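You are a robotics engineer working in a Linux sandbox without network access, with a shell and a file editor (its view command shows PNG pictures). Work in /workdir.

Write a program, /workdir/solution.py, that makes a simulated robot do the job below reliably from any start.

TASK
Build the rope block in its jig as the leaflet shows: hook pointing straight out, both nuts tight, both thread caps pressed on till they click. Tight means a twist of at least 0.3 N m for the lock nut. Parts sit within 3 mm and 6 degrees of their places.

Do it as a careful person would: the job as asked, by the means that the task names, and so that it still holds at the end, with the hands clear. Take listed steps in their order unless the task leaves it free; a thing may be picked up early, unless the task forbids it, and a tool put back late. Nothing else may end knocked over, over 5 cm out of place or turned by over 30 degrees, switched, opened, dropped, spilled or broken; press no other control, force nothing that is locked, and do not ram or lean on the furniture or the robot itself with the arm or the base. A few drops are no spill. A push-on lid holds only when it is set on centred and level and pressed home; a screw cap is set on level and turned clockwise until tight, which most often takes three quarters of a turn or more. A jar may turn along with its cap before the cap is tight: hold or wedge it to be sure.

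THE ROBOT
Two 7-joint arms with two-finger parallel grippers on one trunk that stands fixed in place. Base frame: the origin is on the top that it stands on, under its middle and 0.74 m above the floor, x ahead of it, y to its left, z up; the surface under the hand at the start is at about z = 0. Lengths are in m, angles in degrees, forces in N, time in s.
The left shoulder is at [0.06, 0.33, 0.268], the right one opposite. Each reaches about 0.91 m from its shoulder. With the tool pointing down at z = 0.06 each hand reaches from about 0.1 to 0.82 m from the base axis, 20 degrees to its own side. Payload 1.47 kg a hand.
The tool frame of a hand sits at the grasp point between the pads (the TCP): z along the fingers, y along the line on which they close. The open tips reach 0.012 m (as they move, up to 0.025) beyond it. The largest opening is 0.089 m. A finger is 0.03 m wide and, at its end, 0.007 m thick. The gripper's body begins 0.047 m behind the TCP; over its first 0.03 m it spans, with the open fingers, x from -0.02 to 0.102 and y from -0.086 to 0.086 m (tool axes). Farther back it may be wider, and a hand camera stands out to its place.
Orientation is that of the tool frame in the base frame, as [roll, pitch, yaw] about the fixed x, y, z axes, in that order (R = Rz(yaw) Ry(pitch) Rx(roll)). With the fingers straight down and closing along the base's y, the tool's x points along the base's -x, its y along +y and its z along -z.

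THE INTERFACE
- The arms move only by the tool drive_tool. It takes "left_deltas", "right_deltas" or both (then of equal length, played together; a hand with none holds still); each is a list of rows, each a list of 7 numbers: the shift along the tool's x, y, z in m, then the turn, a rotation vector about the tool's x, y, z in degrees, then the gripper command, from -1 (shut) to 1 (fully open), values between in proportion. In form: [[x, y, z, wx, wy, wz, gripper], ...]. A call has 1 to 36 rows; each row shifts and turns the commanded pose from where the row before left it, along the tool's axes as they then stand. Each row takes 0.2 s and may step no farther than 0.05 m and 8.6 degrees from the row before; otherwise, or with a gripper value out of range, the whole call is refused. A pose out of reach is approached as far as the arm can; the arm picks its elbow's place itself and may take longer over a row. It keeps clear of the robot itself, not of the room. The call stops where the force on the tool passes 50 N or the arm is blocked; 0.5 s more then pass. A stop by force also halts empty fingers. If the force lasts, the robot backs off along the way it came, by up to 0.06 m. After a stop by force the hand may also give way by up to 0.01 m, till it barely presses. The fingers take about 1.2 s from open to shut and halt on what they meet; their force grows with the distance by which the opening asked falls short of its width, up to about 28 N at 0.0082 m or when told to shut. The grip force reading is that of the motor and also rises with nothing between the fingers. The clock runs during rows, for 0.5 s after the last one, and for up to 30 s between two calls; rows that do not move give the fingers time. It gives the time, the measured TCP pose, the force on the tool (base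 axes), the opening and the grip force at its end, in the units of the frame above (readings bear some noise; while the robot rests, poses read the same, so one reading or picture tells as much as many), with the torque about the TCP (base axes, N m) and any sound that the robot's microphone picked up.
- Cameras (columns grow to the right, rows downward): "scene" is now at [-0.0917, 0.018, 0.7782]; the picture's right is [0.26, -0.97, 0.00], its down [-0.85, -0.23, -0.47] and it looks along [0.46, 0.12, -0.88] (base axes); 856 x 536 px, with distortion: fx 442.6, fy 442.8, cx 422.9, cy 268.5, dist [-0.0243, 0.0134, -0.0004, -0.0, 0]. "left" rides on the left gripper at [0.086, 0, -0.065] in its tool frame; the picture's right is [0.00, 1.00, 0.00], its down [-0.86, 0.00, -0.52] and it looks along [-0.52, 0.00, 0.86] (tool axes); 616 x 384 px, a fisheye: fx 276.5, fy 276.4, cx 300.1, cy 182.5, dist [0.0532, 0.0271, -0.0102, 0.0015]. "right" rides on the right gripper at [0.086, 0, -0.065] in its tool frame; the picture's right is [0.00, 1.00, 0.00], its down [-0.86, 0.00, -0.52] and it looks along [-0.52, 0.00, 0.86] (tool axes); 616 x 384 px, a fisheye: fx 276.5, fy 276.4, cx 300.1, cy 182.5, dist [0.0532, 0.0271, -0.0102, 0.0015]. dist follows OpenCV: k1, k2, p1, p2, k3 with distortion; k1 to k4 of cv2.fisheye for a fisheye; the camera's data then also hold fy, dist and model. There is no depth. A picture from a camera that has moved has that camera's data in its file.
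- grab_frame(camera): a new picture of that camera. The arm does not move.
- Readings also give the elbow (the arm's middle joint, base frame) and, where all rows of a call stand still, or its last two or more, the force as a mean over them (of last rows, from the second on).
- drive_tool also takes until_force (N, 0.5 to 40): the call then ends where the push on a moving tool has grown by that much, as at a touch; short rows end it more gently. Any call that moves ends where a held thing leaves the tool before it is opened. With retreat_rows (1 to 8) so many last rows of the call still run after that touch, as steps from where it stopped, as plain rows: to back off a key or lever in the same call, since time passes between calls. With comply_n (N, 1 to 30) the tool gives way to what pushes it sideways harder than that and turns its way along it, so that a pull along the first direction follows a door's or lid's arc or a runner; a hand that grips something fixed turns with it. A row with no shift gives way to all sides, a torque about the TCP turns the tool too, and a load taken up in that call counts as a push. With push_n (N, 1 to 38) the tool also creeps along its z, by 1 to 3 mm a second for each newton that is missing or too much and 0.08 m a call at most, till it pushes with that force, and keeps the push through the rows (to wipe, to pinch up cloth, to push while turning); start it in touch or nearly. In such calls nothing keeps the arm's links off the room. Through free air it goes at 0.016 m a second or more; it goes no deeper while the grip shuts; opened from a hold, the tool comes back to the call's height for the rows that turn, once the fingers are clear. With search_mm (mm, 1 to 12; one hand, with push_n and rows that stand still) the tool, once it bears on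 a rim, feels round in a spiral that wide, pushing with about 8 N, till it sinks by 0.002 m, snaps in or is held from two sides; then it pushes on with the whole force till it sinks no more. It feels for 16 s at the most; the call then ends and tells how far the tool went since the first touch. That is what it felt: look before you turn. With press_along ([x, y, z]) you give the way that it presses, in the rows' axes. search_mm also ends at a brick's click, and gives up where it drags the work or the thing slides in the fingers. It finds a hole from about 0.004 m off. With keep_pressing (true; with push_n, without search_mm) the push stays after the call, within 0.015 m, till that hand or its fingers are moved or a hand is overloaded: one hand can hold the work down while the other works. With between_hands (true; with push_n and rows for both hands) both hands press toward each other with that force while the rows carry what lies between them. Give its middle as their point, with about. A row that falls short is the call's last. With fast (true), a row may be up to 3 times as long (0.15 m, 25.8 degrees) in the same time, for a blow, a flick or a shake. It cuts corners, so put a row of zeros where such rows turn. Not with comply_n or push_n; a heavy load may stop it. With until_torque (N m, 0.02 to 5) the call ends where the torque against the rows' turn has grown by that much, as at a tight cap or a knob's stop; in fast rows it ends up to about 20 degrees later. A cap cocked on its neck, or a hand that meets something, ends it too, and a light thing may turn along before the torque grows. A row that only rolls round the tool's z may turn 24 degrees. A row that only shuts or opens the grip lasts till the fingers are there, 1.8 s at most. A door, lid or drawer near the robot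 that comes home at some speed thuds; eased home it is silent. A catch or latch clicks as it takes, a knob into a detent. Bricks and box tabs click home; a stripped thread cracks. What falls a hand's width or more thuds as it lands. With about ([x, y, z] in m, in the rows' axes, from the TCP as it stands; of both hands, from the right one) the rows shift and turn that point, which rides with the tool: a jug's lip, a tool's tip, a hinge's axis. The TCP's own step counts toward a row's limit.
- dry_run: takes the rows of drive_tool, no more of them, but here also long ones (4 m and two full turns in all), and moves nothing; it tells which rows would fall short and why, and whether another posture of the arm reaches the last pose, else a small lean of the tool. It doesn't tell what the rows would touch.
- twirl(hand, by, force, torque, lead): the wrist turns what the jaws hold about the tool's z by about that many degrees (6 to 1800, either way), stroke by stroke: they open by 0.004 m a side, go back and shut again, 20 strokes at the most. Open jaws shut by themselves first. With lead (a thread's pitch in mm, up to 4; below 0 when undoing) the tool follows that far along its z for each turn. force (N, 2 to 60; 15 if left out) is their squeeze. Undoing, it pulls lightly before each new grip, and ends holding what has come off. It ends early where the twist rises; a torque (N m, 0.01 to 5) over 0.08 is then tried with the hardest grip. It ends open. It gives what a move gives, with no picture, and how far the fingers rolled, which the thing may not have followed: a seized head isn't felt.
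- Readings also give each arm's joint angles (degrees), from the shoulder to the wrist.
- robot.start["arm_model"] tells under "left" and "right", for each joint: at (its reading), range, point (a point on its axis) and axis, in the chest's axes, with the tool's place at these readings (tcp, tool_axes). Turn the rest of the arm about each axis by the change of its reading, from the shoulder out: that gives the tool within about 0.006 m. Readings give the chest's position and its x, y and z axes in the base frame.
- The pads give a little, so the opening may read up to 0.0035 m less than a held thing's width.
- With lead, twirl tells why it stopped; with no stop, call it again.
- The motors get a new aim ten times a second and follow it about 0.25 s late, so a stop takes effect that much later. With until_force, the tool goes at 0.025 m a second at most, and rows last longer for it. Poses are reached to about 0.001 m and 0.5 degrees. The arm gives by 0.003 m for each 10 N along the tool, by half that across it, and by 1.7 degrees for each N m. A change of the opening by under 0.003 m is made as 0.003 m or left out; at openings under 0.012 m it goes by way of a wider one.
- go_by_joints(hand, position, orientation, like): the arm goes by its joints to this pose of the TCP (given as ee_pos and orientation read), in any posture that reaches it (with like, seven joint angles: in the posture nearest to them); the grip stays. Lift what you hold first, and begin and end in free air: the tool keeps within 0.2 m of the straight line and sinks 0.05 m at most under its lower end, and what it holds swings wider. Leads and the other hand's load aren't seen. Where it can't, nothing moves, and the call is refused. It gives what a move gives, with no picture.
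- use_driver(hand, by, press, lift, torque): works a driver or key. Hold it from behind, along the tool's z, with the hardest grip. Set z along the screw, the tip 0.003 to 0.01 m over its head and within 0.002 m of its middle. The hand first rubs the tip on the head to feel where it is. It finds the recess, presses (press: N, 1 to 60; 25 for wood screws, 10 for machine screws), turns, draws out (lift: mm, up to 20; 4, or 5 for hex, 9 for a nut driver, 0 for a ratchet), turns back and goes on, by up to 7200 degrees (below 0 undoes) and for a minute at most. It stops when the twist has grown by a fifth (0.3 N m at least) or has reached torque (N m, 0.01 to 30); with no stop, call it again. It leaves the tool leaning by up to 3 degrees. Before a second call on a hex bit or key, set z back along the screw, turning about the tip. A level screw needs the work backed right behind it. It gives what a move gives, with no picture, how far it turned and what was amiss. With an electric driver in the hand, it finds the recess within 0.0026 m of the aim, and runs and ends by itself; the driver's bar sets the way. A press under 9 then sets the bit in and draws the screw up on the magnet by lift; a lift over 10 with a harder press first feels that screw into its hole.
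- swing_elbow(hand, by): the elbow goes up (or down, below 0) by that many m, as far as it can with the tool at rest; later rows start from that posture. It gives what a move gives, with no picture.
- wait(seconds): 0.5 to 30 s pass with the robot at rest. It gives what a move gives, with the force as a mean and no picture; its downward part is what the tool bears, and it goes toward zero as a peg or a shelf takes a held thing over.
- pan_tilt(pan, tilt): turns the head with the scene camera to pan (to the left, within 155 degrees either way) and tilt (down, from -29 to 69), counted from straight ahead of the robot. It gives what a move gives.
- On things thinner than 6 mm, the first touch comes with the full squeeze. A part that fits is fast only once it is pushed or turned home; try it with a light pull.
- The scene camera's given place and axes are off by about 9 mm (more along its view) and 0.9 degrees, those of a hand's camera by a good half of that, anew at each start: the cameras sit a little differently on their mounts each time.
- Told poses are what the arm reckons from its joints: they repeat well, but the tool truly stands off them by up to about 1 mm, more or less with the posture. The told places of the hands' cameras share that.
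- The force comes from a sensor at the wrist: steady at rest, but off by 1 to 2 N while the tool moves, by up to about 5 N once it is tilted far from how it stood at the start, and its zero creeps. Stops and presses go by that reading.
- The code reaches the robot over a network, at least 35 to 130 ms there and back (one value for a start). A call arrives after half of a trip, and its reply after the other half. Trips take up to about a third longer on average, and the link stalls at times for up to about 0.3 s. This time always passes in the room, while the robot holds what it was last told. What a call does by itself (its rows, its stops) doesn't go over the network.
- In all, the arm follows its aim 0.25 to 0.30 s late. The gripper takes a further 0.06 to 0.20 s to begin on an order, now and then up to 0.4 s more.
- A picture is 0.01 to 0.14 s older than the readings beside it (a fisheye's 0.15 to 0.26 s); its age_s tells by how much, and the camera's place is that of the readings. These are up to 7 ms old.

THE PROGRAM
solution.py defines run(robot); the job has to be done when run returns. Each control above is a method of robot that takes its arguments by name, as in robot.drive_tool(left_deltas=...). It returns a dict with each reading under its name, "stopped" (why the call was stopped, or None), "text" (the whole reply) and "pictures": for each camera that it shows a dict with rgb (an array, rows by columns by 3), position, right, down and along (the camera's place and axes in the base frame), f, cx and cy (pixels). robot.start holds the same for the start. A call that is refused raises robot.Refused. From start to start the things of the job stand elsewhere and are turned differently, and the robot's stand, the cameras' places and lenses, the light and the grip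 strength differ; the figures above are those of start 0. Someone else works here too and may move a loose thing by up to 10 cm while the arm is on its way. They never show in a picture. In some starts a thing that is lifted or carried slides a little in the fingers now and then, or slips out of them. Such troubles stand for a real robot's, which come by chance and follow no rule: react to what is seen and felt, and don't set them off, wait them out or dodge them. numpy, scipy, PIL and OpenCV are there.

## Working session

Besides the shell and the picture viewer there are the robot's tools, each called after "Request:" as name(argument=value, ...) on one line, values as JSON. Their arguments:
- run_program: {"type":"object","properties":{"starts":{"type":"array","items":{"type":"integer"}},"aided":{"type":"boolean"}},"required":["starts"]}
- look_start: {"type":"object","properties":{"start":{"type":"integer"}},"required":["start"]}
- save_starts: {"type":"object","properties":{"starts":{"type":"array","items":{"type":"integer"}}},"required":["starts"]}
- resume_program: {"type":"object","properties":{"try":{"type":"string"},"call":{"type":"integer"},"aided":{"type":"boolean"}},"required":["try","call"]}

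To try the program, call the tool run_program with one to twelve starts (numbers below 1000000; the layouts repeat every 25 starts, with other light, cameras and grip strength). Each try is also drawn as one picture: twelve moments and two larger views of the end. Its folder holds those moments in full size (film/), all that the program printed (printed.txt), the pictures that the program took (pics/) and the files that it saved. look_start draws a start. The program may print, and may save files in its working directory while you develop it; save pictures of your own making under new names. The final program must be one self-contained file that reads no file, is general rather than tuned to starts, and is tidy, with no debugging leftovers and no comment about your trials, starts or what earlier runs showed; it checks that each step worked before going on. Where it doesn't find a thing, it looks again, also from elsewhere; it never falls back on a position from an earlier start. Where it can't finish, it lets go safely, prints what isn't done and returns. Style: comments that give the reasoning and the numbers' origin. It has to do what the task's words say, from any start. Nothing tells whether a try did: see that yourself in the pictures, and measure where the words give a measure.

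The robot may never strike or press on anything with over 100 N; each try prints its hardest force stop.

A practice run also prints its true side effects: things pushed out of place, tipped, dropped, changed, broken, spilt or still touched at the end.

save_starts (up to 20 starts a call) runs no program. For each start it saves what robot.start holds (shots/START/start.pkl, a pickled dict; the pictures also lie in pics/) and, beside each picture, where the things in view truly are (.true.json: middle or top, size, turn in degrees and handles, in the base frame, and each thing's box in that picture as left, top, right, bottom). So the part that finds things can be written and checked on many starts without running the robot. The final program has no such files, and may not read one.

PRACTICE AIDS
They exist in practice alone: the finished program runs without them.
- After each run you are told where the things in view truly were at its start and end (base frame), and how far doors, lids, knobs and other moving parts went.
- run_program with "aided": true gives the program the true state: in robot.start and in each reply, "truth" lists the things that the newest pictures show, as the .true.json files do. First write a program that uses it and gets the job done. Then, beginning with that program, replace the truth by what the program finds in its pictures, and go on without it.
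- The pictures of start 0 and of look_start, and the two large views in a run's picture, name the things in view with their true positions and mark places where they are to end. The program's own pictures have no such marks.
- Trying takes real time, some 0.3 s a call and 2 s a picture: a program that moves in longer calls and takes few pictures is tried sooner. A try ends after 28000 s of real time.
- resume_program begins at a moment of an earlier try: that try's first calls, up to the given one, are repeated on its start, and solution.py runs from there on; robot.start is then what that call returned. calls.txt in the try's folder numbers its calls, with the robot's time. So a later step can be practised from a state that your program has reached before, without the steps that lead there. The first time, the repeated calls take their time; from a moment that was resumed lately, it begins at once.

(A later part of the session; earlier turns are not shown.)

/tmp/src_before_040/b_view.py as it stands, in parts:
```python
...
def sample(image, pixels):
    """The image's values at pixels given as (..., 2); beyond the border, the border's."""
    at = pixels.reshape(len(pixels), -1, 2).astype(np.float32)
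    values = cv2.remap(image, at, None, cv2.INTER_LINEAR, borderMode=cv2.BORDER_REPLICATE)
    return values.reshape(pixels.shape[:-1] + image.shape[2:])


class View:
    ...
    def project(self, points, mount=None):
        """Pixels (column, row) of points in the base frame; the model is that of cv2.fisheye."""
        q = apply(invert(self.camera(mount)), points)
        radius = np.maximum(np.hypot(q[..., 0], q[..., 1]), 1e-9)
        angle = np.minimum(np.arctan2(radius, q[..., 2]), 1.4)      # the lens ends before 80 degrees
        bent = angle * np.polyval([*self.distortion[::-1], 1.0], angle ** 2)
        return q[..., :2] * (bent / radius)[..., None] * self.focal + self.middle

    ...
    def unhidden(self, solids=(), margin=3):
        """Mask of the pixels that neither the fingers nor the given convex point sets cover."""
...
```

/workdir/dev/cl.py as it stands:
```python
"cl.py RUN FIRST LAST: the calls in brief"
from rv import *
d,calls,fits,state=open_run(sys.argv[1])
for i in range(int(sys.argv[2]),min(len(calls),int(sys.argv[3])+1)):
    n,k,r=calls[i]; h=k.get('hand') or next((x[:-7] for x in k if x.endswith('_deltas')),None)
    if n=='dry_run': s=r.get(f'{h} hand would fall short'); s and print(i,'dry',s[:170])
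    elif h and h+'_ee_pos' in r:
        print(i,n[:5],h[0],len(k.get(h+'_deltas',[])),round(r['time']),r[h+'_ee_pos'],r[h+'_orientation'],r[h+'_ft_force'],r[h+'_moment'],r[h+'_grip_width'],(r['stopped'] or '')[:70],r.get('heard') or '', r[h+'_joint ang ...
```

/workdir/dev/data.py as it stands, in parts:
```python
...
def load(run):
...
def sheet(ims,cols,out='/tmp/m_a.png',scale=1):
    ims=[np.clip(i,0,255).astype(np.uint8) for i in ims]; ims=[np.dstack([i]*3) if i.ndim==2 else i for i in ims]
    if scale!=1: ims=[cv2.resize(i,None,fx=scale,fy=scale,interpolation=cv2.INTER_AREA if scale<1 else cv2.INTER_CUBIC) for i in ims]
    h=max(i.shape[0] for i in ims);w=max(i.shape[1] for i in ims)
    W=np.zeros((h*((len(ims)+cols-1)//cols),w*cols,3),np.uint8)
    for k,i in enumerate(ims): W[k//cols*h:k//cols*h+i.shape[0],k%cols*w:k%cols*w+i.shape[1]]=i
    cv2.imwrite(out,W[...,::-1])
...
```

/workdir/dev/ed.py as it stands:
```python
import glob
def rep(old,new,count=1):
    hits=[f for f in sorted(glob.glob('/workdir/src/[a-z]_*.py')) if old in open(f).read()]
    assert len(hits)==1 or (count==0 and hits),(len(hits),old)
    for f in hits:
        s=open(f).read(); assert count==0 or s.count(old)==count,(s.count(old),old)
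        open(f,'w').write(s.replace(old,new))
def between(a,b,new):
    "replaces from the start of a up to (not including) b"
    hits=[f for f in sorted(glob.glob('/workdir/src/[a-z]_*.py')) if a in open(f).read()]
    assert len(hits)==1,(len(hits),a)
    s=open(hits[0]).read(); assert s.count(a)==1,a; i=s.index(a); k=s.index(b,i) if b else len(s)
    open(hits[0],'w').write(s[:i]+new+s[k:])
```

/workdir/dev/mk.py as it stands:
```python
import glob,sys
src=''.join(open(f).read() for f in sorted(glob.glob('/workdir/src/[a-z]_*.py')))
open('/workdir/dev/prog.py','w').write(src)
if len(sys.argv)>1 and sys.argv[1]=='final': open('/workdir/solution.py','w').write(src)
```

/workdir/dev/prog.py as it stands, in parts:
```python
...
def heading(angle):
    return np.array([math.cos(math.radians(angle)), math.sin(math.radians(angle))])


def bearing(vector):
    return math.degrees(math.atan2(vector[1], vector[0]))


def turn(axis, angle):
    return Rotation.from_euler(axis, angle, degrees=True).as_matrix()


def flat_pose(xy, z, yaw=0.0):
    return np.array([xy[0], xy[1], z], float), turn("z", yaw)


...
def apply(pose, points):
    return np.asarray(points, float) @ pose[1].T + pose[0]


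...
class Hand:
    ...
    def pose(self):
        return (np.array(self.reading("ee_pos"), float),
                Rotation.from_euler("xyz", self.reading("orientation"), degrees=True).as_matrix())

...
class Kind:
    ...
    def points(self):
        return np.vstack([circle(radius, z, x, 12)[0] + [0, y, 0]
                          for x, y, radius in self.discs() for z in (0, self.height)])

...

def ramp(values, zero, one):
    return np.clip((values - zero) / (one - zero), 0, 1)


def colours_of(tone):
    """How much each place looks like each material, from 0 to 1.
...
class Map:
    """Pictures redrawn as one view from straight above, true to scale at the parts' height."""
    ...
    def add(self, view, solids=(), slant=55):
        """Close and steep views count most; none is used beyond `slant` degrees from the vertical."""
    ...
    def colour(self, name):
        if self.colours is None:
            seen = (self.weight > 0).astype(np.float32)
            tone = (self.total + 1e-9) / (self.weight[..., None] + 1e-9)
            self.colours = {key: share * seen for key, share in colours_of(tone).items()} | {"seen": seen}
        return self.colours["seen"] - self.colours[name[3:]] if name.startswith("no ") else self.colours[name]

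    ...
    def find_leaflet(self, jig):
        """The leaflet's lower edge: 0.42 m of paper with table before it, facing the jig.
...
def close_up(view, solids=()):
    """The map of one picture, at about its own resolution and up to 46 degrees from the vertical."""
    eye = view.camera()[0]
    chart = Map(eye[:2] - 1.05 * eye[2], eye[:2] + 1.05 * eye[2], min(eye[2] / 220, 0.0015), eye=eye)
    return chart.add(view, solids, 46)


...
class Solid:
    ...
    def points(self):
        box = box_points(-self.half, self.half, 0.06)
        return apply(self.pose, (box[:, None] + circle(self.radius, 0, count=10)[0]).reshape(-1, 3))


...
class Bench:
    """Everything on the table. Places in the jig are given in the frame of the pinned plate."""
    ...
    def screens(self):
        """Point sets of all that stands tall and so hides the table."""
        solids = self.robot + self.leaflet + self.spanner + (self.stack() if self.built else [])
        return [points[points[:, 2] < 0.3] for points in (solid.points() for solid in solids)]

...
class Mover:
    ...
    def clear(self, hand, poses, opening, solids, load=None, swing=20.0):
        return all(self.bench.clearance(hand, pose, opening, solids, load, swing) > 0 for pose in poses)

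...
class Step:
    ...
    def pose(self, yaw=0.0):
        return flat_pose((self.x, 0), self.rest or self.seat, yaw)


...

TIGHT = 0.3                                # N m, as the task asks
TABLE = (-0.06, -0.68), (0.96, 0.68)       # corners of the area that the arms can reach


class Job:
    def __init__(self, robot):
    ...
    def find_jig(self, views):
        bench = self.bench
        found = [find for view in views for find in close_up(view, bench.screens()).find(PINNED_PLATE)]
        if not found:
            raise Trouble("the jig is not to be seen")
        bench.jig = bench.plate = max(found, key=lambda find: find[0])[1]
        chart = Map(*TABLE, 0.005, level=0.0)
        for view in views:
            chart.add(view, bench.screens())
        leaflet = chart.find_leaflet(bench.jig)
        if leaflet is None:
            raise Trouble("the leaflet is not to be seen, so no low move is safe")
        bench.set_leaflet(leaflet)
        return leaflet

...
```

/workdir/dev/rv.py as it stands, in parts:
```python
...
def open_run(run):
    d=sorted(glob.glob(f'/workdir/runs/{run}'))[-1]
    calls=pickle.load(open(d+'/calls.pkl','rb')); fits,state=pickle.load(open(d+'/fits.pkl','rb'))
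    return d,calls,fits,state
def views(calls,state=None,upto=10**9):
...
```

```bash
cd /workdir/dev && python3 - <<'E'
from rv import *
for s in (900,902):
    d,calls,fits,state=open_run(f'042_start{s}')
    for i,(n,k,r) in enumerate(calls):
        st=r.get('stopped') if isinstance(r,dict) else None
        if st and 'changed' not in st and 'left the tool' not in st and 'twist' not in st: print(s,i,n,st[:260])
E
python3 cl.py 042_start902 377 400 j | cut -c1-230; tail -8 ../runs/042_start902/log.txt | cut -c1-200
```

```text
900 1133 drive_tool stopped in row 6 (right hand): the force on the tool passed its limit at 50 N (the readings are from after the stop); the commanded pose is now the measured one
902 380 drive_tool stopped in row 3 (right hand): the arm was blocked; the commanded pose is now the measured one
902 402 go_by_joints stopped (right hand): the force on the tool passed its limit at 79 N (the readings are from after the stop); the commanded pose is now the measured one
902 412 go_by_joints stopped (right hand): the force on the tool passed its limit at 94 N (the readings are from after the stop); the commanded pose is now the measured one
377 go_by l 0 525 [0.3599, 0.3305, 0.3497] [-179.9, -0.2, 0.0] [0.2, -0.1, -0.1] [0.0, 0.03, -0.01] 0.0888   [0.0, -34.7, 0.0, 128.1, -0.1, 86.4, 0.0]
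378 go_by r 0 527 [0.2495, -0.0974, 0.3499] [180.0, 0.2, 50.8] [0.6, -0.6, -0.2] [0.08, 0.06, -0.01] 0.0888   [49.0, -34.3, 1.3, 127.6, 0.8, 86.9, -0.8]
380 drive r 6 528 [0.2469, -0.1003, 0.3368] [180.0, 0.4, 50.8] [0.3, -0.3, 0.1] [0.04, 0.02, 0.0] 0.0888 stopped in row 3 (right hand): the arm was blocked; the commanded pose  [48.8, -35.3, 1.4, 130.4, 0.8, 85.2, -0.9]
381 go_by r 0 530 [0.3598, -0.33, 0.3506] [180.0, 0.0, 0.1] [0.7, -0.5, -0.1] [0.08, 0.08, 0.0] 0.0888   [0.2, -34.5, -0.1, 127.7, -0.1, 86.7, 0.0]
382 go_by l 0 534 [0.2112, -0.1169, 0.3494] [179.8, 0.0, 59.1] [0.1, 0.0, 0.0] [0.0, 0.02, -0.01] 0.0888   [62.7, -1.4, 8.5, 98.5, 0.1, 82.7, 130.3]
384 drive l 6 536 [0.2114, -0.1168, 0.2398] [179.8, 0.1, 59.1] [0.1, -0.1, -0.2] [0.0, 0.03, 0.0] 0.0888   [61.8, -0.2, 9.5, 115.2, 0.0, 64.8, 130.4]
388 drive l 6 539 [0.2116, -0.1166, 0.3499] [179.8, 0.1, 59.1] [0.3, -0.1, -0.2] [0.01, 0.05, -0.01] 0.0888   [60.8, -1.5, 10.3, 98.6, 0.2, 82.6, 130.2]
389 go_by l 0 542 [0.38, 0.4707, 0.3496] [180.0, -0.1, 23.7] [0.2, -0.2, -0.2] [0.02, 0.03, -0.01] 0.0888   [-23.4, -24.8, -0.2, 121.0, -0.1, 83.8, 0.0]
391 drive l 6 544 [0.3797, 0.4697, 0.2396] [180.0, 0.0, 23.6] [0.3, 0.1, -0.1] [-0.02, 0.05, 0.0] 0.0888   [-23.0, -24.0, -0.5, 138.4, -0.3, 65.6, 0.3]
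395 drive l 6 547 [0.38, 0.4699, 0.3498] [180.0, -0.1, 23.7] [0.2, -0.2, -0.3] [0.02, 0.04, -0.01] 0.0888   [-22.6, -24.9, -0.8, 121.0, -0.4, 83.8, 0.4]
396 go_by l 0 548 [0.3594, 0.3299, 0.3504] [-179.9, 0.0, -0.4] [0.3, 0.0, -0.2] [-0.01, 0.05, -0.01] 0.0888   [0.3, -34.5, -0.2, 127.8, -0.2, 86.7, -0.2]
397 go_by r 0 550 [0.3807, -0.4693, 0.3502] [179.7, 0.0, -23.7] [1.9, 5.6, -0.2] [-0.33, 0.11, -0.09] 0.088   [-23.4, -24.8, 0.1, 120.8, -0.2, 83.9, 0.5]
399 drive r 6 552 [0.3863, -0.4717, 0.2538] [-179.3, -0.7, -24.0] [9.2, 1.2, 20.4] [0.47, 0.27, -0.19] 0.0824   [-23.0, -23.7, -0.8, 135.9, 0.4, 67.0, 0.1]
[402 555s] look_at [ 0.8  -0.47] False
[408 562s] look_at [0.15 0.47] True
[412 568s] look_at [ 0.15 -0.47] False
[412 568s] !! Stopped: no brass bush is to be seen. Not done: brass bush on the hook pin at 32 mm and the 10 steps after it.
#151 drive_tool None thud 
#171 drive_tool None thud 
#264 drive_tool None thud 
cpu 39
```

View /workdir/runs/042_start902/film.png

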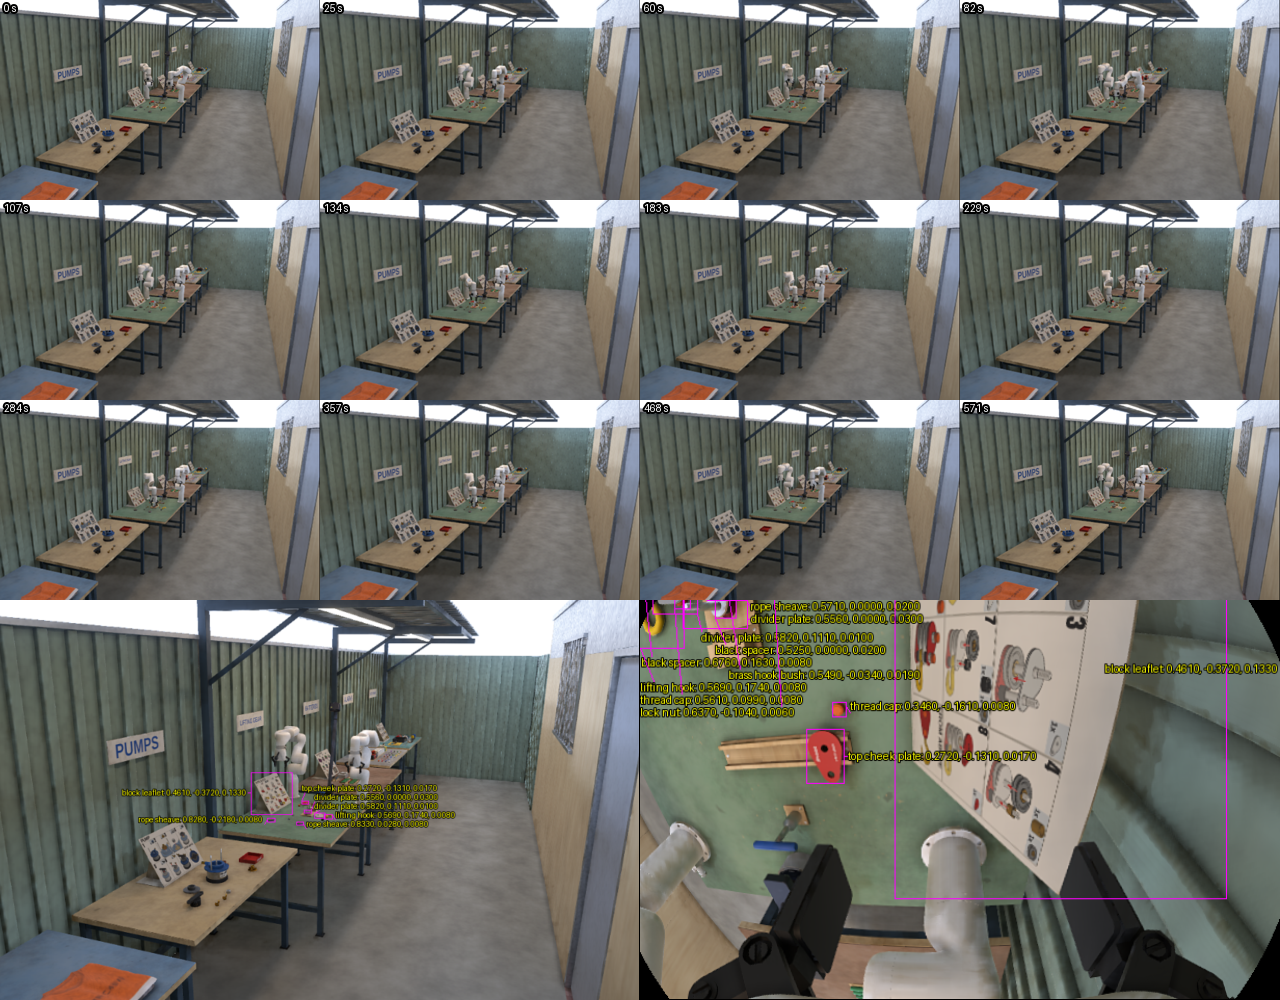

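```bash
cd /workdir/dev && python3 - <<'E'
from rv import *
for s in (900,902):
    d,calls,fits,state=open_run(f'042_start{s}')
    b=state[0]['bench']; w=b['walls'][0]; print(s,'wall n',w.pose[1][:,1].round(3),'at',(w.pose[0]@w.pose[1][:,1]-w.half[1]).round(3),'leaflet foot',b['leaflet'][1].pose[0].round(3),bearing(b['leaflet'][1].pose[1][:,0]))
    if s==902:
        for i in (378,380,397,399,401,402,403,411,412,413):
            r=calls[i][2]
            if 'right_elbow' in r: print(i,calls[i][0],calls[i][1].get('position'),r['right_ee_pos'],r['right_orientation'],r['right_elbow'],r['right_ft_force'],r['right_grip_width'])
E
python3 cl.py 042_start900 1126 1136 j | cut -c1-230;  grep -v "fit measure_pins" ../runs/042_start900/log.txt | tail -70 | cut -c1-150 | head -45
```

```text
900 wall n [ 1.    -0.002  0.   ] at 0.708 leaflet foot [0.556 0.21  0.004] -85.87648199533282
902 wall n [-0.017 -1.     0.   ] at 0.664 leaflet foot [ 0.759 -0.452  0.004] 148.0
378 go_by_joints [0.25010115490218415, -0.09790103303274103, 0.35] [0.2495, -0.0974, 0.3499] [180.0, 0.2, 50.8] [-0.0212, -0.4211, 0.54] [0.6, -0.6, -0.2] 0.0888
380 drive_tool None [0.2469, -0.1003, 0.3368] [180.0, 0.4, 50.8] [-0.0239, -0.424, 0.538] [0.3, -0.3, 0.1] 0.0888
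397 go_by_joints [0.38, -0.47, 0.35] [0.3807, -0.4693, 0.3502] [179.7, 0.0, -23.7] [-0.009, -0.3, 0.556] [1.9, 5.6, -0.2] 0.088
399 drive_tool None [0.3863, -0.4717, 0.2538] [-179.3, -0.7, -24.0] [-0.0039, -0.3041, 0.557] [9.2, 1.2, 20.4] 0.0824
401 drive_tool None [0.3815, -0.4696, 0.3358] [179.2, 0.6, -24.0] [-0.0067, -0.3018, 0.557] [0.1, 1.4, -1.6] 0.0884
402 go_by_joints [0.6085153920986401, -0.36890194293179995, 0.35] [0.3952, -0.4649, 0.3408] [178.5, -0.4, -8.9] [-0.0039, -0.3077, 0.5581] [0.1, -0.5, -1.2] 0.0888
403 go_by_joints [0.3599, -0.3299, 0.35] [0.3599, -0.3292, 0.3503] [179.9, -0.1, 0.2] [-0.0631, -0.3303, 0.539] [0.2, -0.3, 0.2] 0.0888
411 go_by_joints [0.3599, 0.3301, 0.35] [0.3603, -0.3298, 0.3503] [-180.0, -0.1, 0.1] [-0.0622, -0.33, 0.539] [0.2, -0.4, 0.0] 0.0888
412 go_by_joints [0.3889896534380867, -0.5199, 0.35] [0.3986, -0.4774, 0.3517] [175.2, -2.0, -28.3] [0.006, -0.297, 0.5591] [1.0, 1.0, -0.9] 0.0888
413 drive_tool None [0.3985, -0.4755, 0.3486] [176.5, -1.2, -27.7] [0.0067, -0.299, 0.5589] [1.2, 4.4, -2.1] 0.088
1126 drive r 8 1928 [0.5732, -0.0973, 0.2397] [-180.0, 0.1, 24.5] [0.2, -0.3, -0.5] [0.06, 0.0, 0.0] 0.0888   [-5.7, 21.2, 36.3, 91.9, -13.0, 71.2, 8.4]
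1130 drive r 6 1932 [0.5611, -0.103, 0.35] [-180.0, 0.0, 24.5] [-0.1, -0.5, -0.1] [0.07, -0.03, 0.0] 0.0888   [-6.7, 18.8, 39.8, 77.2, -11.9, 88.2, 7.5]
1131 go_by r 0 1934 [0.5297, -0.0425, 0.351] [179.9, 0.0, 101.4] [0.2, -0.3, -0.1] [0.04, 0.0, -0.01] 0.0888   [30.1, 15.3, 1.7, 77.4, -0.5, 87.1, -69.7]
1133 drive r 6 1936 [0.584, -0.0093, 0.2683] [179.8, 0.0, 101.4] [-1.0, 0.2, 1.3] [0.06, -0.05, 0.04] 0.0888 stopped in row 6 (right hand): the force on the tool passed its limit   [29.9, 28.6, 2.2, 71.7, -1.2, 79.5, -69.3]
1135 drive r 5 1937 [0.5286, -0.0426, 0.3507] [179.8, 0.0, 101.3] [0.1, -0.2, -0.1] [0.03, -0.02, 0.01] 0.0888   [29.2, 15.1, 2.9, 77.9, -0.8, 86.9, -69.3]
1136 go_by r 0 1940 [0.3597, -0.3302, 0.3498] [-179.8, 0.1, -0.1] [0.1, -0.5, -0.1] [0.07, -0.01, 0.0] 0.0888   [0.0, -34.4, -0.1, 127.8, 0.1, 86.7, 0.0]
[1091 1881s] climb [51, -48, 12, 0, -40]
[1099 1892s] look_at [ 0.4  -0.05] True
[1099 1892s] choose thread cap [ 0.518 -0.133] right [50, 23, 3, 7, 0]
[1106 1901s]    fit measure [ 0.01 -3.28] -0.0 q 0.99
[1106 1901s] choose thread cap [ 0.518 -0.136] TILT180 right [50, 22, 3, -67, 28]
[1113 1910s]    fit measure [-0.01  1.29] 0.0 q 1.0
[1116 1914s] lower 0.5 F[0.2, -0.5, -0.3] M[0.07, 0.04, -0.01]
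[1117 1916s] grip 17.9
[1121 1922s] grip 0.0
[1121 1922s] !! thread cap on the hook pin at 88 mm: the thread cap slipped out of the fingers
[1124 1925s] climb [56, 24, 12, 0, -40]
[1128 1930s] look_at [ 0.57 -0.1 ] True
[1141 1945s] look_at [0.6 0. ] True
[1149 1955s] look_at [ 0.6  -0.22] True
[1156 1962s] look_at [0.38 0.  ] True
[1163 1970s] look_at [ 0.38 -0.22] True
[1163 1970s] look_at [0.8 0. ] False
[1163 1970s] look_at [ 0.8  -0.22] False
[1171 1979s] look_at [0.6  0.22] True
[1178 1987s] look_at [0.38 0.22] True
[1186 1996s] look_at [ 0.6  -0.47] True
[1186 1996s] look_at [0.8  0.22] False
[1193 2003s] look_at [ 0.38 -0.47] True
[1200 2011s] look_at [0.15 0.  ] True
[1200 2011s] look_at [ 0.8  -0.47] False
[1207 2018s] look_at [ 0.15 -0.22] True
[1215 2028s] look_at [0.15 0.22] True
[1223 2038s] look_at [ 0.15 -0.47] True
[1231 2047s] look_at [0.6  0.47] True
[1238 2055s] look_at [0.38 0.47] True
[1238 2055s] look_at [0.8  0.47] False
[1245 2062s] look_at [0.15 0.47] True
[1252 2070s] look_at [0.25 0.12] True
[1259 2076s] look_at [0.15 0.22] True
[1267 2086s] look_at [0.15 0.  ] True
[1275 2096s] look_at [0.38 0.22] True
[1283 2106s] look_at [0.38 0.  ] True
[1290 2112s] look_at [ 0.15 -0.22] True
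[1298 2122s] look_at [0.6  0.22] True
[1306 2132s] look_at [ 0.38 -0.22] True
[1314 2140s] look_at [0.15 0.47] True
[1322 2152s] look_at [0.6 0. ] True
[1330 2163s] look_at [0.38 0.47] True
[1338 2172s] look_at [ 0.6  -0.22] True
[1346 2181s] look_at [0.6  0.47] True
```

```bash
cd /workdir/dev && sed -n 100,160p ../src/e_find.py; head -4 ../runs/042_start902/log.txt | cut -c1-200; cat data.py | head -40; cat > t62.py <<'E'
"leaflet estimates against the truth in all runs"
import glob,pickle,os,sys,re,numpy as np
from rv import *
for d in sorted(glob.glob('/workdir/runs/0[234]*_start*')):
    if int(d.split('/')[-1][:3])<25 or not os.path.exists(d+'/fits.pkl'): continue
    try: fits,state=pickle.load(open(d+'/fits.pkl','rb'))
    except Exception: continue
    if not state or state[0]['steps']!=14: continue
    b=state[0]['bench']; f=b['leaflet'][1].pose; q=[x['q'] for x in fits if x['who']=='survey']; w=b['walls'][0]
    s=int(d.split('start')[-1]); print(s%25,d.split('/')[-1],f[0][:2].round(3),round(bearing(f[1][:,0])),np.round(q,2),'wall',(w.pose[0]@w.pose[1][:,1]-w.half[1]).round(3))
E
python3 t62.py | sort -n
```

```text
        for _ in range(10):
            row, column = np.unravel_index(score.argmax(), score.shape)
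            best, xy, yaw = float(score[row, column]), self.points[row, column, :2], 0.0
            if best <= 0:
                break
            cv2.circle(score, (int(column), int(row)), round(1.6 * kind.radius / self.cell), 0, -1)
            if kind.tail:
                yaws = np.arange(0, 360, 2.0)
                fits = np.ones(len(yaws))
                for colour, points, least in kind.tail:
                    turned = np.array([apply(flat_pose(xy, 0, a), points) for a in yaws])
                    share = sample(self.colour(colour), self.cells(turned)).mean(1)
                    fits *= share * (share >= least)
                best, yaw = best * fits.max(), bearing(sum(heading(a) for a in yaws[fits >= 0.95 * fits.max()]))
            if best > 0:
                found.append((best ** (1 / len(tests + kind.tail)), flat_pose(xy, kind.foot, yaw)))
        return sorted(found, key=lambda item: -item[0])

    def find_leaflet(self, jig):
        """The leaflet's lower edge: 0.42 m of paper with table before it, facing the jig.

        Returns the pose of the edge's middle, its y pointing back, or None.
        """
        half = math.ceil(0.27 / self.cell)
        y, x = np.mgrid[-half:half + 1, -half:half + 1] * self.cell
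        best, pose = 0.25, None
        for yaw in range(0, 360, 2):
            u, v = (x * c + y * s for c, s in (heading(yaw), heading(yaw + 90)))
            score = (self.points[..., :2] - jig[0][:2]) @ heading(yaw + 90) > 0.1
            for colour, patch in (("paper", (abs(u) < 0.21) & (abs(v - 0.015) < 0.01)),
                                  ("table", (abs(u) < 0.21) & (abs(v + 0.017) < 0.01)),
                                  ("no paper", (abs(abs(u) - 0.235) < 0.02) & (abs(v - 0.005) < 0.015))):
                score = score * cv2.filter2D(self.colour(colour), -1, patch / patch.sum())
            if score.max() > best:
                best, pose = score.max(), flat_pose(self.points.reshape(-1, 3)[score.argmax()], 0, yaw)
        return pose


def close_up(view, solids=()):
    """The map of one picture, at about its own resolution and up to 46 degrees from the vertical."""
    eye = view.camera()[0]
    chart = Map(eye[:2] - 1.05 * eye[2], eye[:2] + 1.05 * eye[2], min(eye[2] / 220, 0.0015), eye=eye)
    return chart.add(view, solids, 46)


def fit_level(views, masks, edges, pose, spread, windows):
    """Fits the place and turn of a shape that lies level; returns its pose and the fit's share."""
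    def place(x):
        return compose(pose, flat_pose(x, 0, x[2])), None

    x, share = fit_edges(views, masks, lambda x, eye: edges(eye), place, [spread[0], *spread], windows)
    return place(x)[0], share


def locate(views, masks, edges, pose, reach, turns):
    """As `fit_level`, for a shape within `reach` of a pose and turned from it by one of `turns`.

    Rims and bores lie so close together that a fit could settle on the wrong ones, so it
    begins from the point of a grid where the whole outline lies best on edges.
    """
    steps = np.arange(-reach, reach + 1e-6, 0.0005)
[73 100s] calibrate 7 [5.707e-01 3.000e-04 0.000e+00] -179.95 q 0.92
[105 135s] calibrate 7 [5.699e-01 1.000e-04 0.000e+00] -179.88 q 0.92
[105 135s]    fit survey [-3.82 24.4 ] -4.4 q 0.21
[105 135s] survey [('divid', 0.292, 0.049, 0.85), ('divid', 0.292, -0.041, 0.84), ('top p', 0.287, -0.13, 0.82), ('space', 0.42, -0.129, 1.0), ('space', 0.675, 0.164, 0.96), ('space', 0.05, -0.5, 0.78
import pickle,glob,numpy as np
import prog
from prog import *
class Fake:
    def __init__(s,start): s.start=start
def load(run):
    "hands, [(call number, View)], truth at first sight"
    d=glob.glob(f'/workdir/runs/{run}*')[0] if '/' not in run else run
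    calls=pickle.load(open(d+'/calls.pkl','rb')); rb=Fake(calls[0][2])
    H={n:Hand(rb,n) for n in('left','right')}; V=[]; T=[]
    for i,(n,k,r) in enumerate(calls):
        if 'left_ee_pos' in r:
            for h in H.values(): h.reply=r
        for c,p in r.get('pictures',{}).items():
            if c in H:
                v=View(H[c],p); v.call=i; v.truth=r.get('truth',[]); v.pic=p; V.append(v)
        for t in r.get('truth',[]):
            if not any(o['name']==t['name'] and np.hypot(*np.subtract(o['centre'][:2],t['centre'][:2]))<.012 for o in T): T.append(t)
    return H,V,T
def ortho(v,im,x0,x1,y0,y1,z,res):
    g=np.mgrid[x1:x0:-res,y1:y0:-res]; uv=v.project(np.dstack([g[0],g[1],np.full_like(g[0],z)])).astype(np.float32)
    return cv2.remap(im,uv[...,0],uv[...,1],cv2.INTER_LINEAR)
def sheet(ims,cols,out='/tmp/m_a.png',scale=1):
    ims=[np.clip(i,0,255).astype(np.uint8) for i in ims]; ims=[np.dstack([i]*3) if i.ndim==2 else i for i in ims]
    if scale!=1: ims=[cv2.resize(i,None,fx=scale,fy=scale,interpolation=cv2.INTER_AREA if scale<1 else cv2.INTER_CUBIC) for i in ims]
    h=max(i.shape[0] for i in ims);w=max(i.shape[1] for i in ims)
    W=np.zeros((h*((len(ims)+cols-1)//cols),w*cols,3),np.uint8)
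    for k,i in enumerate(ims): W[k//cols*h:k//cols*h+i.shape[0],k%cols*w:k%cols*w+i.shape[1]]=i
    cv2.imwrite(out,W[...,::-1])
def calibrated(run):
    from t3 import calib
    from t2 import calviews
    H,V,T=load(run)
    for n in H:
        vs,c,yaw=calviews(V,n,T); H[n].told=H[n].mount
        H[n].mount=calib(vs,c,yaw,False)[3][1]
    return H,V,T
0 034_start500 [0.556 0.209] -86 [0.63] wall 0.707
0 038_start500 [0.556 0.209] -86 [0.58] wall 0.707
0 042_start900 [0.556 0.21 ] -86 [0.66] wall 0.708
1 034_start501 [ 0.628 -0.119] -90 [0.58] wall 0.765
1 042_start901 [ 0.628 -0.119] -91 [0.58] wall 0.767
2 034_start502 [ 0.748 -0.485] 138 [0.26] wall 0.728
2 038_start702 [ 0.467 -0.371] 178 [0.5] wall 0.514
2 042_start902 [ 0.759 -0.452] 148 [0.21] wall 0.664
3 030_start403 [0.654 0.003] -95 [0.57] wall 0.808
3 038_start703 [0.653 0.002] -95 [0.57] wall 0.807
3 042_start903 [0.655 0.004] -95 [0.57] wall 0.809
4 025_start304 [ 0.654 -0.073] -90 [0.58] wall 0.79
4 028_start404 [ 0.653 -0.073] -90 [0.65] wall 0.79
4 042_start904 [ 0.654 -0.074] -90 [0.73] wall 0.791
5 030_start405 [ 0.62  -0.078] -91 [0.64] wall 0.76
5 034_start505 [ 0.62  -0.078] -91 [0.66] wall 0.759
5 042_start905 [ 0.621 -0.078] -91 [0.62] wall 0.761
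6 034_start506 [ 0.633 -0.109] -100 [0.59] wall 0.802
7 034_start507 [ 0.553 -0.12 ] -90 [0.64] wall 0.692
7 038_start507 [ 0.553 -0.119] -90 [0.64] wall 0.691
8 025_start308 [ 0.605 -0.057] -86 [0.63] wall 0.756
8 034_start508 [ 0.604 -0.057] -86 [0.7] wall 0.754
9 025_start309 [0.396 0.353] -2 [0.63] wall 0.496
9 030_start409 [0.395 0.353] -2 [0.52] wall 0.495
9 038_start709 [0.392 0.352] -1 [0.57] wall 0.491
10 038_start710 [ 0.623 -0.012] -89 [0.5] wall 0.762
11 028_start411 [ 0.617 -0.026] -93 [0.57] wall 0.763
12 028_start412 [ 0.661 -0.165] -87 [0.66] wall 0.808
14 028_start414 [ 0.657 -0.207] -91 [0.66] wall 0.795
14 030_start414 [ 0.657 -0.206] -90 [0.72] wall 0.795
15 025_start315 [0.557 0.067] -92 [0.63] wall 0.701
15 038_start715 [0.557 0.066] -92 [0.57] wall 0.701
16 030_start416 [0.508 0.339] -4 [0.63] wall 0.489
16 034_start516 [0.507 0.339] -4 [0.66] wall 0.49
16 038_start516 [0.509 0.339] -4 [0.67] wall 0.491
17 025_start317 [ 0.584 -0.054] -93 [0.58] wall 0.73
17 028_start417 [ 0.583 -0.054] -93 [0.6] wall 0.729
17 030_start417 [ 0.584 -0.054] -93 [0.61] wall 0.73
17 034_start517 [ 0.583 -0.054] -93 [0.6] wall 0.73
18 025_start318 [ 0.623 -0.015] -91 [0.57] wall 0.763
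18 028_start418 [ 0.625 -0.014] -91 [0.56] wall 0.765
18 030_start418 [ 0.624 -0.014] -91 [0.54] wall 0.764
18 034_start518 [ 0.624 -0.014] -91 [0.53] wall 0.764
19 028_start419 [0.621 0.07 ] -89 [0.57] wall 0.762
19 038_start719 [0.622 0.071] -89 [0.58] wall 0.763
20 025_start320 [ 0.666 -0.001] -87 [0.62] wall 0.814
20 028_start420 [0.666 0.   ] -87 [0.61] wall 0.814
22 028_start422 [ 0.672 -0.061] -92 [0.57] wall 0.815
23 028_start423 [ 0.624 -0.017] -89 [0.54] wall 0.763
24 038_start724 [0.601 0.176] -90 [0.56] wall 0.738
```

```bash
cd /workdir/dev && cat > t63.py <<'E'
"keeps the first views of each run"
from rv import *
import os
out={}
for d in sorted(glob.glob('/workdir/runs/0[234]*_start*')):
    n=d.split('/')[-1]
    if int(n[:3])<25 or not os.path.exists(d+'/fits.pkl'): continue
    try: d,calls,fits,state=open_run(n)
    except Exception: continue
    if not state or state[0]['steps']!=14: continue
    cs=[]; k=0
    for c in calls[:state[0]['call']]:
        if c[0]=='grab_frame':
            k+=1
            if k>12: break
        cs.append(c)
    out[n]=(cs,state[0])
pickle.dump(out,open('/tmp/first.pkl','wb')); print(len(out))
E
python3 t63.py; cat > t64.py <<'E'
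from rv import *
F=pickle.load(open('/tmp/first.pkl','rb')); ims=[]
for n in ('042_start902','034_start502','038_start702'):
    cs,st=F[n]; H,V=views(cs); b=Bench(list(H.values()))
    ch=Map(*TABLE,.005,level=0.)
    for v in V.values(): ch.add(v,b.screens())
    t=ch.total/(ch.weight[...,None]+1e-9)*[100,125,100]
    ims+=[t[::-1]]+[np.dstack([ch.colour('paper'),ch.colour('table'),0*ch.weight])[::-1]*255]
sheet(ims[0::2]+ims[1::2],3,scale=2.2)
E
python3 t64.py
```

```text
50
```

View /tmp/m_a.png

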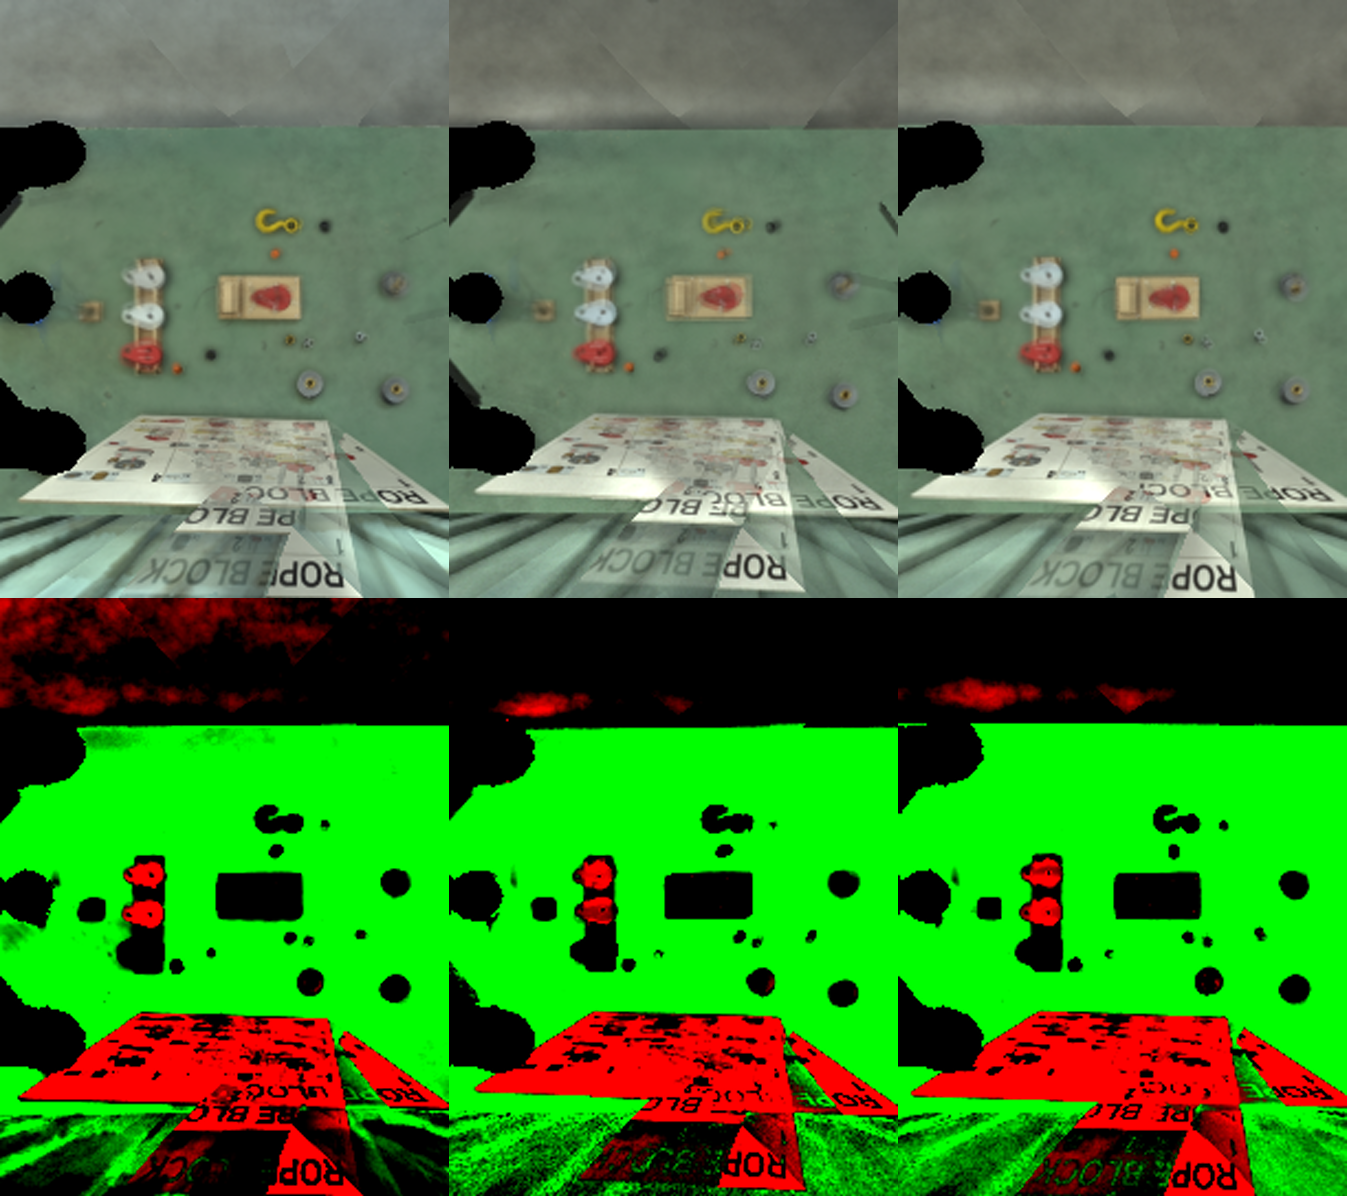

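```bash
cd /workdir && sed -n 1,74p src/b_view.py | sed -n 25,74p; cat > /tmp/e3.py <<'E'
import sys; sys.path.insert(0,'/workdir/dev')
from ed import *
between('    def find_leaflet(self, jig):','def close_up(view','''    def find_leaflet(self, jig):
        """Where the leaflet's lower edge may be: 0.42 m of paper with table before it, facing the jig.

        Gives (score, pose) for the edge's middle, its y pointing back.
        """
        half = math.ceil(0.27 / self.cell)
        y, x = np.mgrid[-half:half + 1, -half:half + 1] * self.cell
        for yaw in range(0, 360, 2):
            u, v = (x * c + y * s for c, s in (heading(yaw), heading(yaw + 90)))
            score = (self.points[..., :2] - jig[0][:2]) @ heading(yaw + 90) > 0.1
            for colour, patch in (("paper", (abs(u) < 0.21) & (abs(v - 0.015) < 0.01)),
                                  ("table", (abs(u) < 0.21) & (abs(v + 0.017) < 0.01)),
                                  ("no paper", (abs(abs(u) - 0.235) < 0.02) & (abs(v - 0.005) < 0.015))):
                score = score * cv2.filter2D(self.colour(colour), -1, patch / patch.sum())
            if score.max() > 0.25:
                yield score.max(), flat_pose(self.points.reshape(-1, 3)[score.argmax()], 0, yaw)


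def locate_leaflet(views, screens, jig):
    """The leaflet's pose, or None.

    On a map its leaning sides look much like its lower edge. But only the right pose keeps
    the table from showing through the sheet in every picture.
    """
    chart = Map(*TABLE, 0.005, level=0.0)
    for view in views:
        chart.add(view, screens)
    shown = [(view, view.unhidden(screens), colours_of(view.tone)["table"]) for view in views]
    sheet = np.mgrid[-0.2:0.21:0.02, 0.01:0.29:0.02, :1].reshape(3, -1).T @ turn("x", 63).T
    best, best_score = None, 0.0
    for score, pose in chart.find_leaflet(jig):
        seen = through = 1e-6
        for view, mask, table in shown:
            pixels = view.project(apply(pose, sheet))
            weights = sample(mask, pixels)
            seen, through = seen + weights.sum(), through + weights @ sample(table, pixels)
        DEBUG.append((score, through / seen, pose))
        if score * (1 - 5 * through / seen) > best_score:
            best, best_score = pose, score * (1 - 5 * through / seen)
    return best


DEBUG = []


''')
rep('''        chart = Map(*TABLE, 0.005, level=0.0)
        for view in views:
            chart.add(view, bench.screens())
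        leaflet = chart.find_leaflet(bench.jig)
''','''        leaflet = locate_leaflet(views, bench.screens(), bench.jig)
''')
rep('''TABLE = (-0.06, -0.68), (0.96, 0.68)       # corners of the area that the arms can reach
''','')
rep('''TIGHT = 0.3                                # N m''','''TIGHT = 0.3     # N m''')
rep('''def ramp(values, zero, one):''','''TABLE = (-0.06, -0.68), (0.96, 0.68)       # corners of the area that the arms can reach


def ramp(values, zero, one):''')
E
python3 /tmp/e3.py && python3 dev/mk.py && cd dev && cat > t65.py <<'E'
from rv import *
F=pickle.load(open('/tmp/first.pkl','rb'))
for n,(cs,st) in F.items():
    H,V=views(cs); b=Bench(list(H.values())); prog.DEBUG.clear()
    p=locate_leaflet(list(V.values()),b.screens(),st['bench']['jig'])
    t=st['bench']['leaflet'][1].pose if int(n[-3:])%25!=2 else F['038_start702'][1]['bench']['leaflet'][1].pose
    def err(p): return math.dist(apply(p,(0,.0965,0))[:2],t[0][:2])
    good=[(round(float(s),2),round(float(th),3)) for s,th,q in prog.DEBUG if q is p]; bad=[(round(float(s),2),round(float(th),3)) for s,th,q in prog.DEBUG if err(q)>.06]
    print(n,p and round(err(p),3),good,'bad',bad and (max(bad),min(bad,key=lambda x:x[1])))
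E
python3 t65.py
```

```text
    axes = [np.linspace(a, b, max(2, math.ceil((b - a) / spacing) + 1)) for a, b in zip(low, high)]
    grid = np.stack(np.meshgrid(*axes), -1).reshape(-1, 3)
    return grid[(np.isclose(grid, low) | np.isclose(grid, high)).any(1)]


def sample(image, pixels):
    """The image's values at pixels given as (..., 2); beyond the border, the border's."""
    at = pixels.reshape(len(pixels), -1, 2).astype(np.float32)
    values = cv2.remap(image, at, None, cv2.INTER_LINEAR, borderMode=cv2.BORDER_REPLICATE)
    return values.reshape(pixels.shape[:-1] + image.shape[2:])


class View:
    """One fisheye picture of a hand camera with the tool's pose at that moment."""

    def __init__(self, hand, picture):
        self.hand, self.tool, self.opening = hand, hand.pose(), hand.reading("grip_width")
        self.focal = np.array([picture["f"], picture["fy"]], float)
        self.middle = np.array([picture["cx"], picture["cy"]], float)
        self.distortion = np.array(picture["dist"], float)
        self.rgb = cv2.GaussianBlur(picture["rgb"].astype(np.float32), (0, 0), 0.7)
        self.tone = self.against_table()

    def camera(self, mount=None):
        return compose(self.tool, mount or self.hand.mount)

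    def project(self, points, mount=None):
        """Pixels (column, row) of points in the base frame; the model is that of cv2.fisheye."""
        q = apply(invert(self.camera(mount)), points)
        radius = np.maximum(np.hypot(q[..., 0], q[..., 1]), 1e-9)
        angle = np.minimum(np.arctan2(radius, q[..., 2]), 1.4)      # the lens ends before 80 degrees
        bent = angle * np.polyval([*self.distortion[::-1], 1.0], angle ** 2)
        return q[..., :2] * (bent / radius)[..., None] * self.focal + self.middle

    def against_table(self):
        """The picture divided by the table's colour around each place.

        Exposure, colour cast and shading differ from camera to camera; this way the green
        table reads (1, 1, 1) everywhere and every part has a fixed colour.
        """
        rgb = self.rgb + 4.0                                       # keeps black pixels finite
        red, blue = np.log(rgb[..., 0] / rgb[..., 1]), np.log(rgb[..., 2] / rgb[..., 1])
        # Only the ground in front of the robot is sampled, since the wall is greenish too.
        ground = np.stack(np.meshgrid(np.arange(0, 0.75, 0.005), np.arange(-0.4, 0.45, 0.005), [0.0]), -1)
        column, row = np.round(self.project(ground.reshape(-1, 3))).astype(int).T
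        seen = (row >= 0) & (row < rgb.shape[0]) & (column >= 0) & (column < rgb.shape[1])
        a, b = red[row[seen], column[seen]], blue[row[seen], column[seen]]
        green = (a + b < -0.18) & (a < 0.12) & (b > -0.6)
        if green.sum() > 150:
            self.hand.table_hue = np.median(a[green]), np.median(b[green])
025_start304 0.004 [(0.59, 0.011)] bad ((0.33, 0.407), (0.25, 0.199))
025_start308 0.005 [(0.67, 0.053)] bad ((0.37, 0.314), (0.27, 0.091))
025_start309 0.014 [(0.73, 0.037)] bad ((0.28, 0.263), (0.26, 0.104))
025_start315 0.005 [(0.66, 0.032)] bad ((0.34, 0.369), (0.27, 0.196))
025_start317 0.008 [(0.62, 0.037)] bad ((0.31, 0.01), (0.31, 0.01))
025_start318 0.002 [(0.62, 0.044)] bad ((0.32, 0.239), (0.26, 0.128))
025_start320 0.004 [(0.63, 0.058)] bad ((0.28, 0.218), (0.25, 0.146))
028_start404 0.005 [(0.62, 0.0)] bad ((0.27, 0.42), (0.27, 0.195))
028_start411 0.009 [(0.68, 0.031)] bad ((0.31, 0.233), (0.25, 0.126))
028_start412 0.003 [(0.55, 0.012)] bad ((0.29, 0.411), (0.25, 0.081))
028_start414 0.005 [(0.56, 0.004)] bad ((0.34, 0.055), (0.34, 0.055))
028_start417 0.006 [(0.66, 0.04)] bad ((0.36, 0.241), (0.25, 0.155))
028_start418 0.005 [(0.68, 0.04)] bad ((0.35, 0.422), (0.3, 0.123))
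028_start419 0.001 [(0.72, 0.01)] bad ((0.39, 0.376), (0.31, 0.078))
028_start420 0.01 [(0.55, 0.054)] bad ((0.25, 0.442), (0.25, 0.093))
028_start422 0.006 [(0.52, 0.036)] bad ((0.31, 0.48), (0.28, 0.165))
028_start423 0.007 [(0.57, 0.041)] bad ((0.38, 0.201), (0.25, 0.012))
030_start403 0.004 [(0.48, 0.022)] bad ((0.29, 0.683), (0.26, 0.135))
030_start405 0.005 [(0.73, 0.03)] bad ((0.31, 0.166), (0.26, 0.082))
030_start409 0.026 [(0.63, 0.05)] bad ((0.3, 0.261), (0.26, 0.121))
030_start414 0.005 [(0.56, 0.004)] bad ((0.34, 0.056), (0.34, 0.056))
030_start416 0.009 [(0.54, 0.065)] bad ((0.55, 0.349), (0.54, 0.108))
030_start417 0.006 [(0.65, 0.041)] bad ((0.36, 0.242), (0.25, 0.154))
030_start418 0.005 [(0.67, 0.042)] bad ((0.35, 0.422), (0.27, 0.117))
034_start500 0.005 [(0.72, 0.049)] bad ((0.59, 0.137), (0.53, 0.127))
034_start501 0.002 [(0.67, 0.051)] bad ((0.36, 0.189), (0.25, 0.081))
034_start502 0.006 [(0.57, 0.029)] bad ((0.72, 0.389), (0.51, 0.058))
034_start505 0.005 [(0.63, 0.008)] bad ((0.33, 0.262), (0.26, 0.092))
034_start506 0.008 [(0.61, 0.004)] bad ((0.34, 0.14), (0.28, 0.07))
034_start507 0.002 [(0.64, 0.044)] bad ((0.31, 0.318), (0.27, 0.174))
034_start508 0.003 [(0.63, 0.045)] bad ((0.41, 0.272), (0.27, 0.093))
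034_start516 0.027 [(0.65, 0.059)] bad ((0.6, 0.401), (0.33, 0.112))
034_start517 0.007 [(0.61, 0.045)] bad ((0.33, 0.413), (0.28, 0.202))
034_start518 0.003 [(0.57, 0.052)] bad ((0.3, 0.237), (0.25, 0.17))
038_start500 0.005 [(0.72, 0.045)] bad ((0.6, 0.132), (0.53, 0.129))
038_start507 0.001 [(0.64, 0.042)] bad ((0.31, 0.317), (0.27, 0.173))
038_start516 0.029 [(0.64, 0.058)] bad ((0.6, 0.4), (0.33, 0.112))
038_start702 0.005 [(0.66, 0.005)] bad ((0.67, 0.384), (0.55, 0.062))
038_start703 0.008 [(0.55, 0.023)] bad ((0.33, 0.417), (0.28, 0.07))
038_start709 0.007 [(0.68, 0.058)] bad ((0.3, 0.126), (0.26, 0.105))
038_start710 0.003 [(0.69, 0.025)] bad ((0.35, 0.234), (0.28, 0.122))
038_start715 0.005 [(0.67, 0.013)] bad ((0.32, 0.37), (0.25, 0.183))
038_start719 0.001 [(0.7, 0.021)] bad ((0.37, 0.384), (0.29, 0.084))
038_start724 0.004 [(0.7, 0.024)] bad ((0.36, 0.153), (0.36, 0.153))
042_start900 0.002 [(0.68, 0.039)] bad ((0.52, 0.157), (0.47, 0.151))
042_start901 0.005 [(0.62, 0.006)] bad ((0.39, 0.212), (0.25, 0.005))
042_start902 0.006 [(0.6, 0.013)] bad ((0.68, 0.286), (0.53, 0.052))
042_start903 0.006 [(0.63, 0.018)] bad ((0.35, 0.421), (0.27, 0.077))
042_start904 0.003 [(0.62, 0.02)] bad ((0.3, 0.145), (0.27, 0.068))
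042_start905 0.003 [(0.51, 0.045)] bad ((0.28, 0.302), (0.28, 0.161))
```

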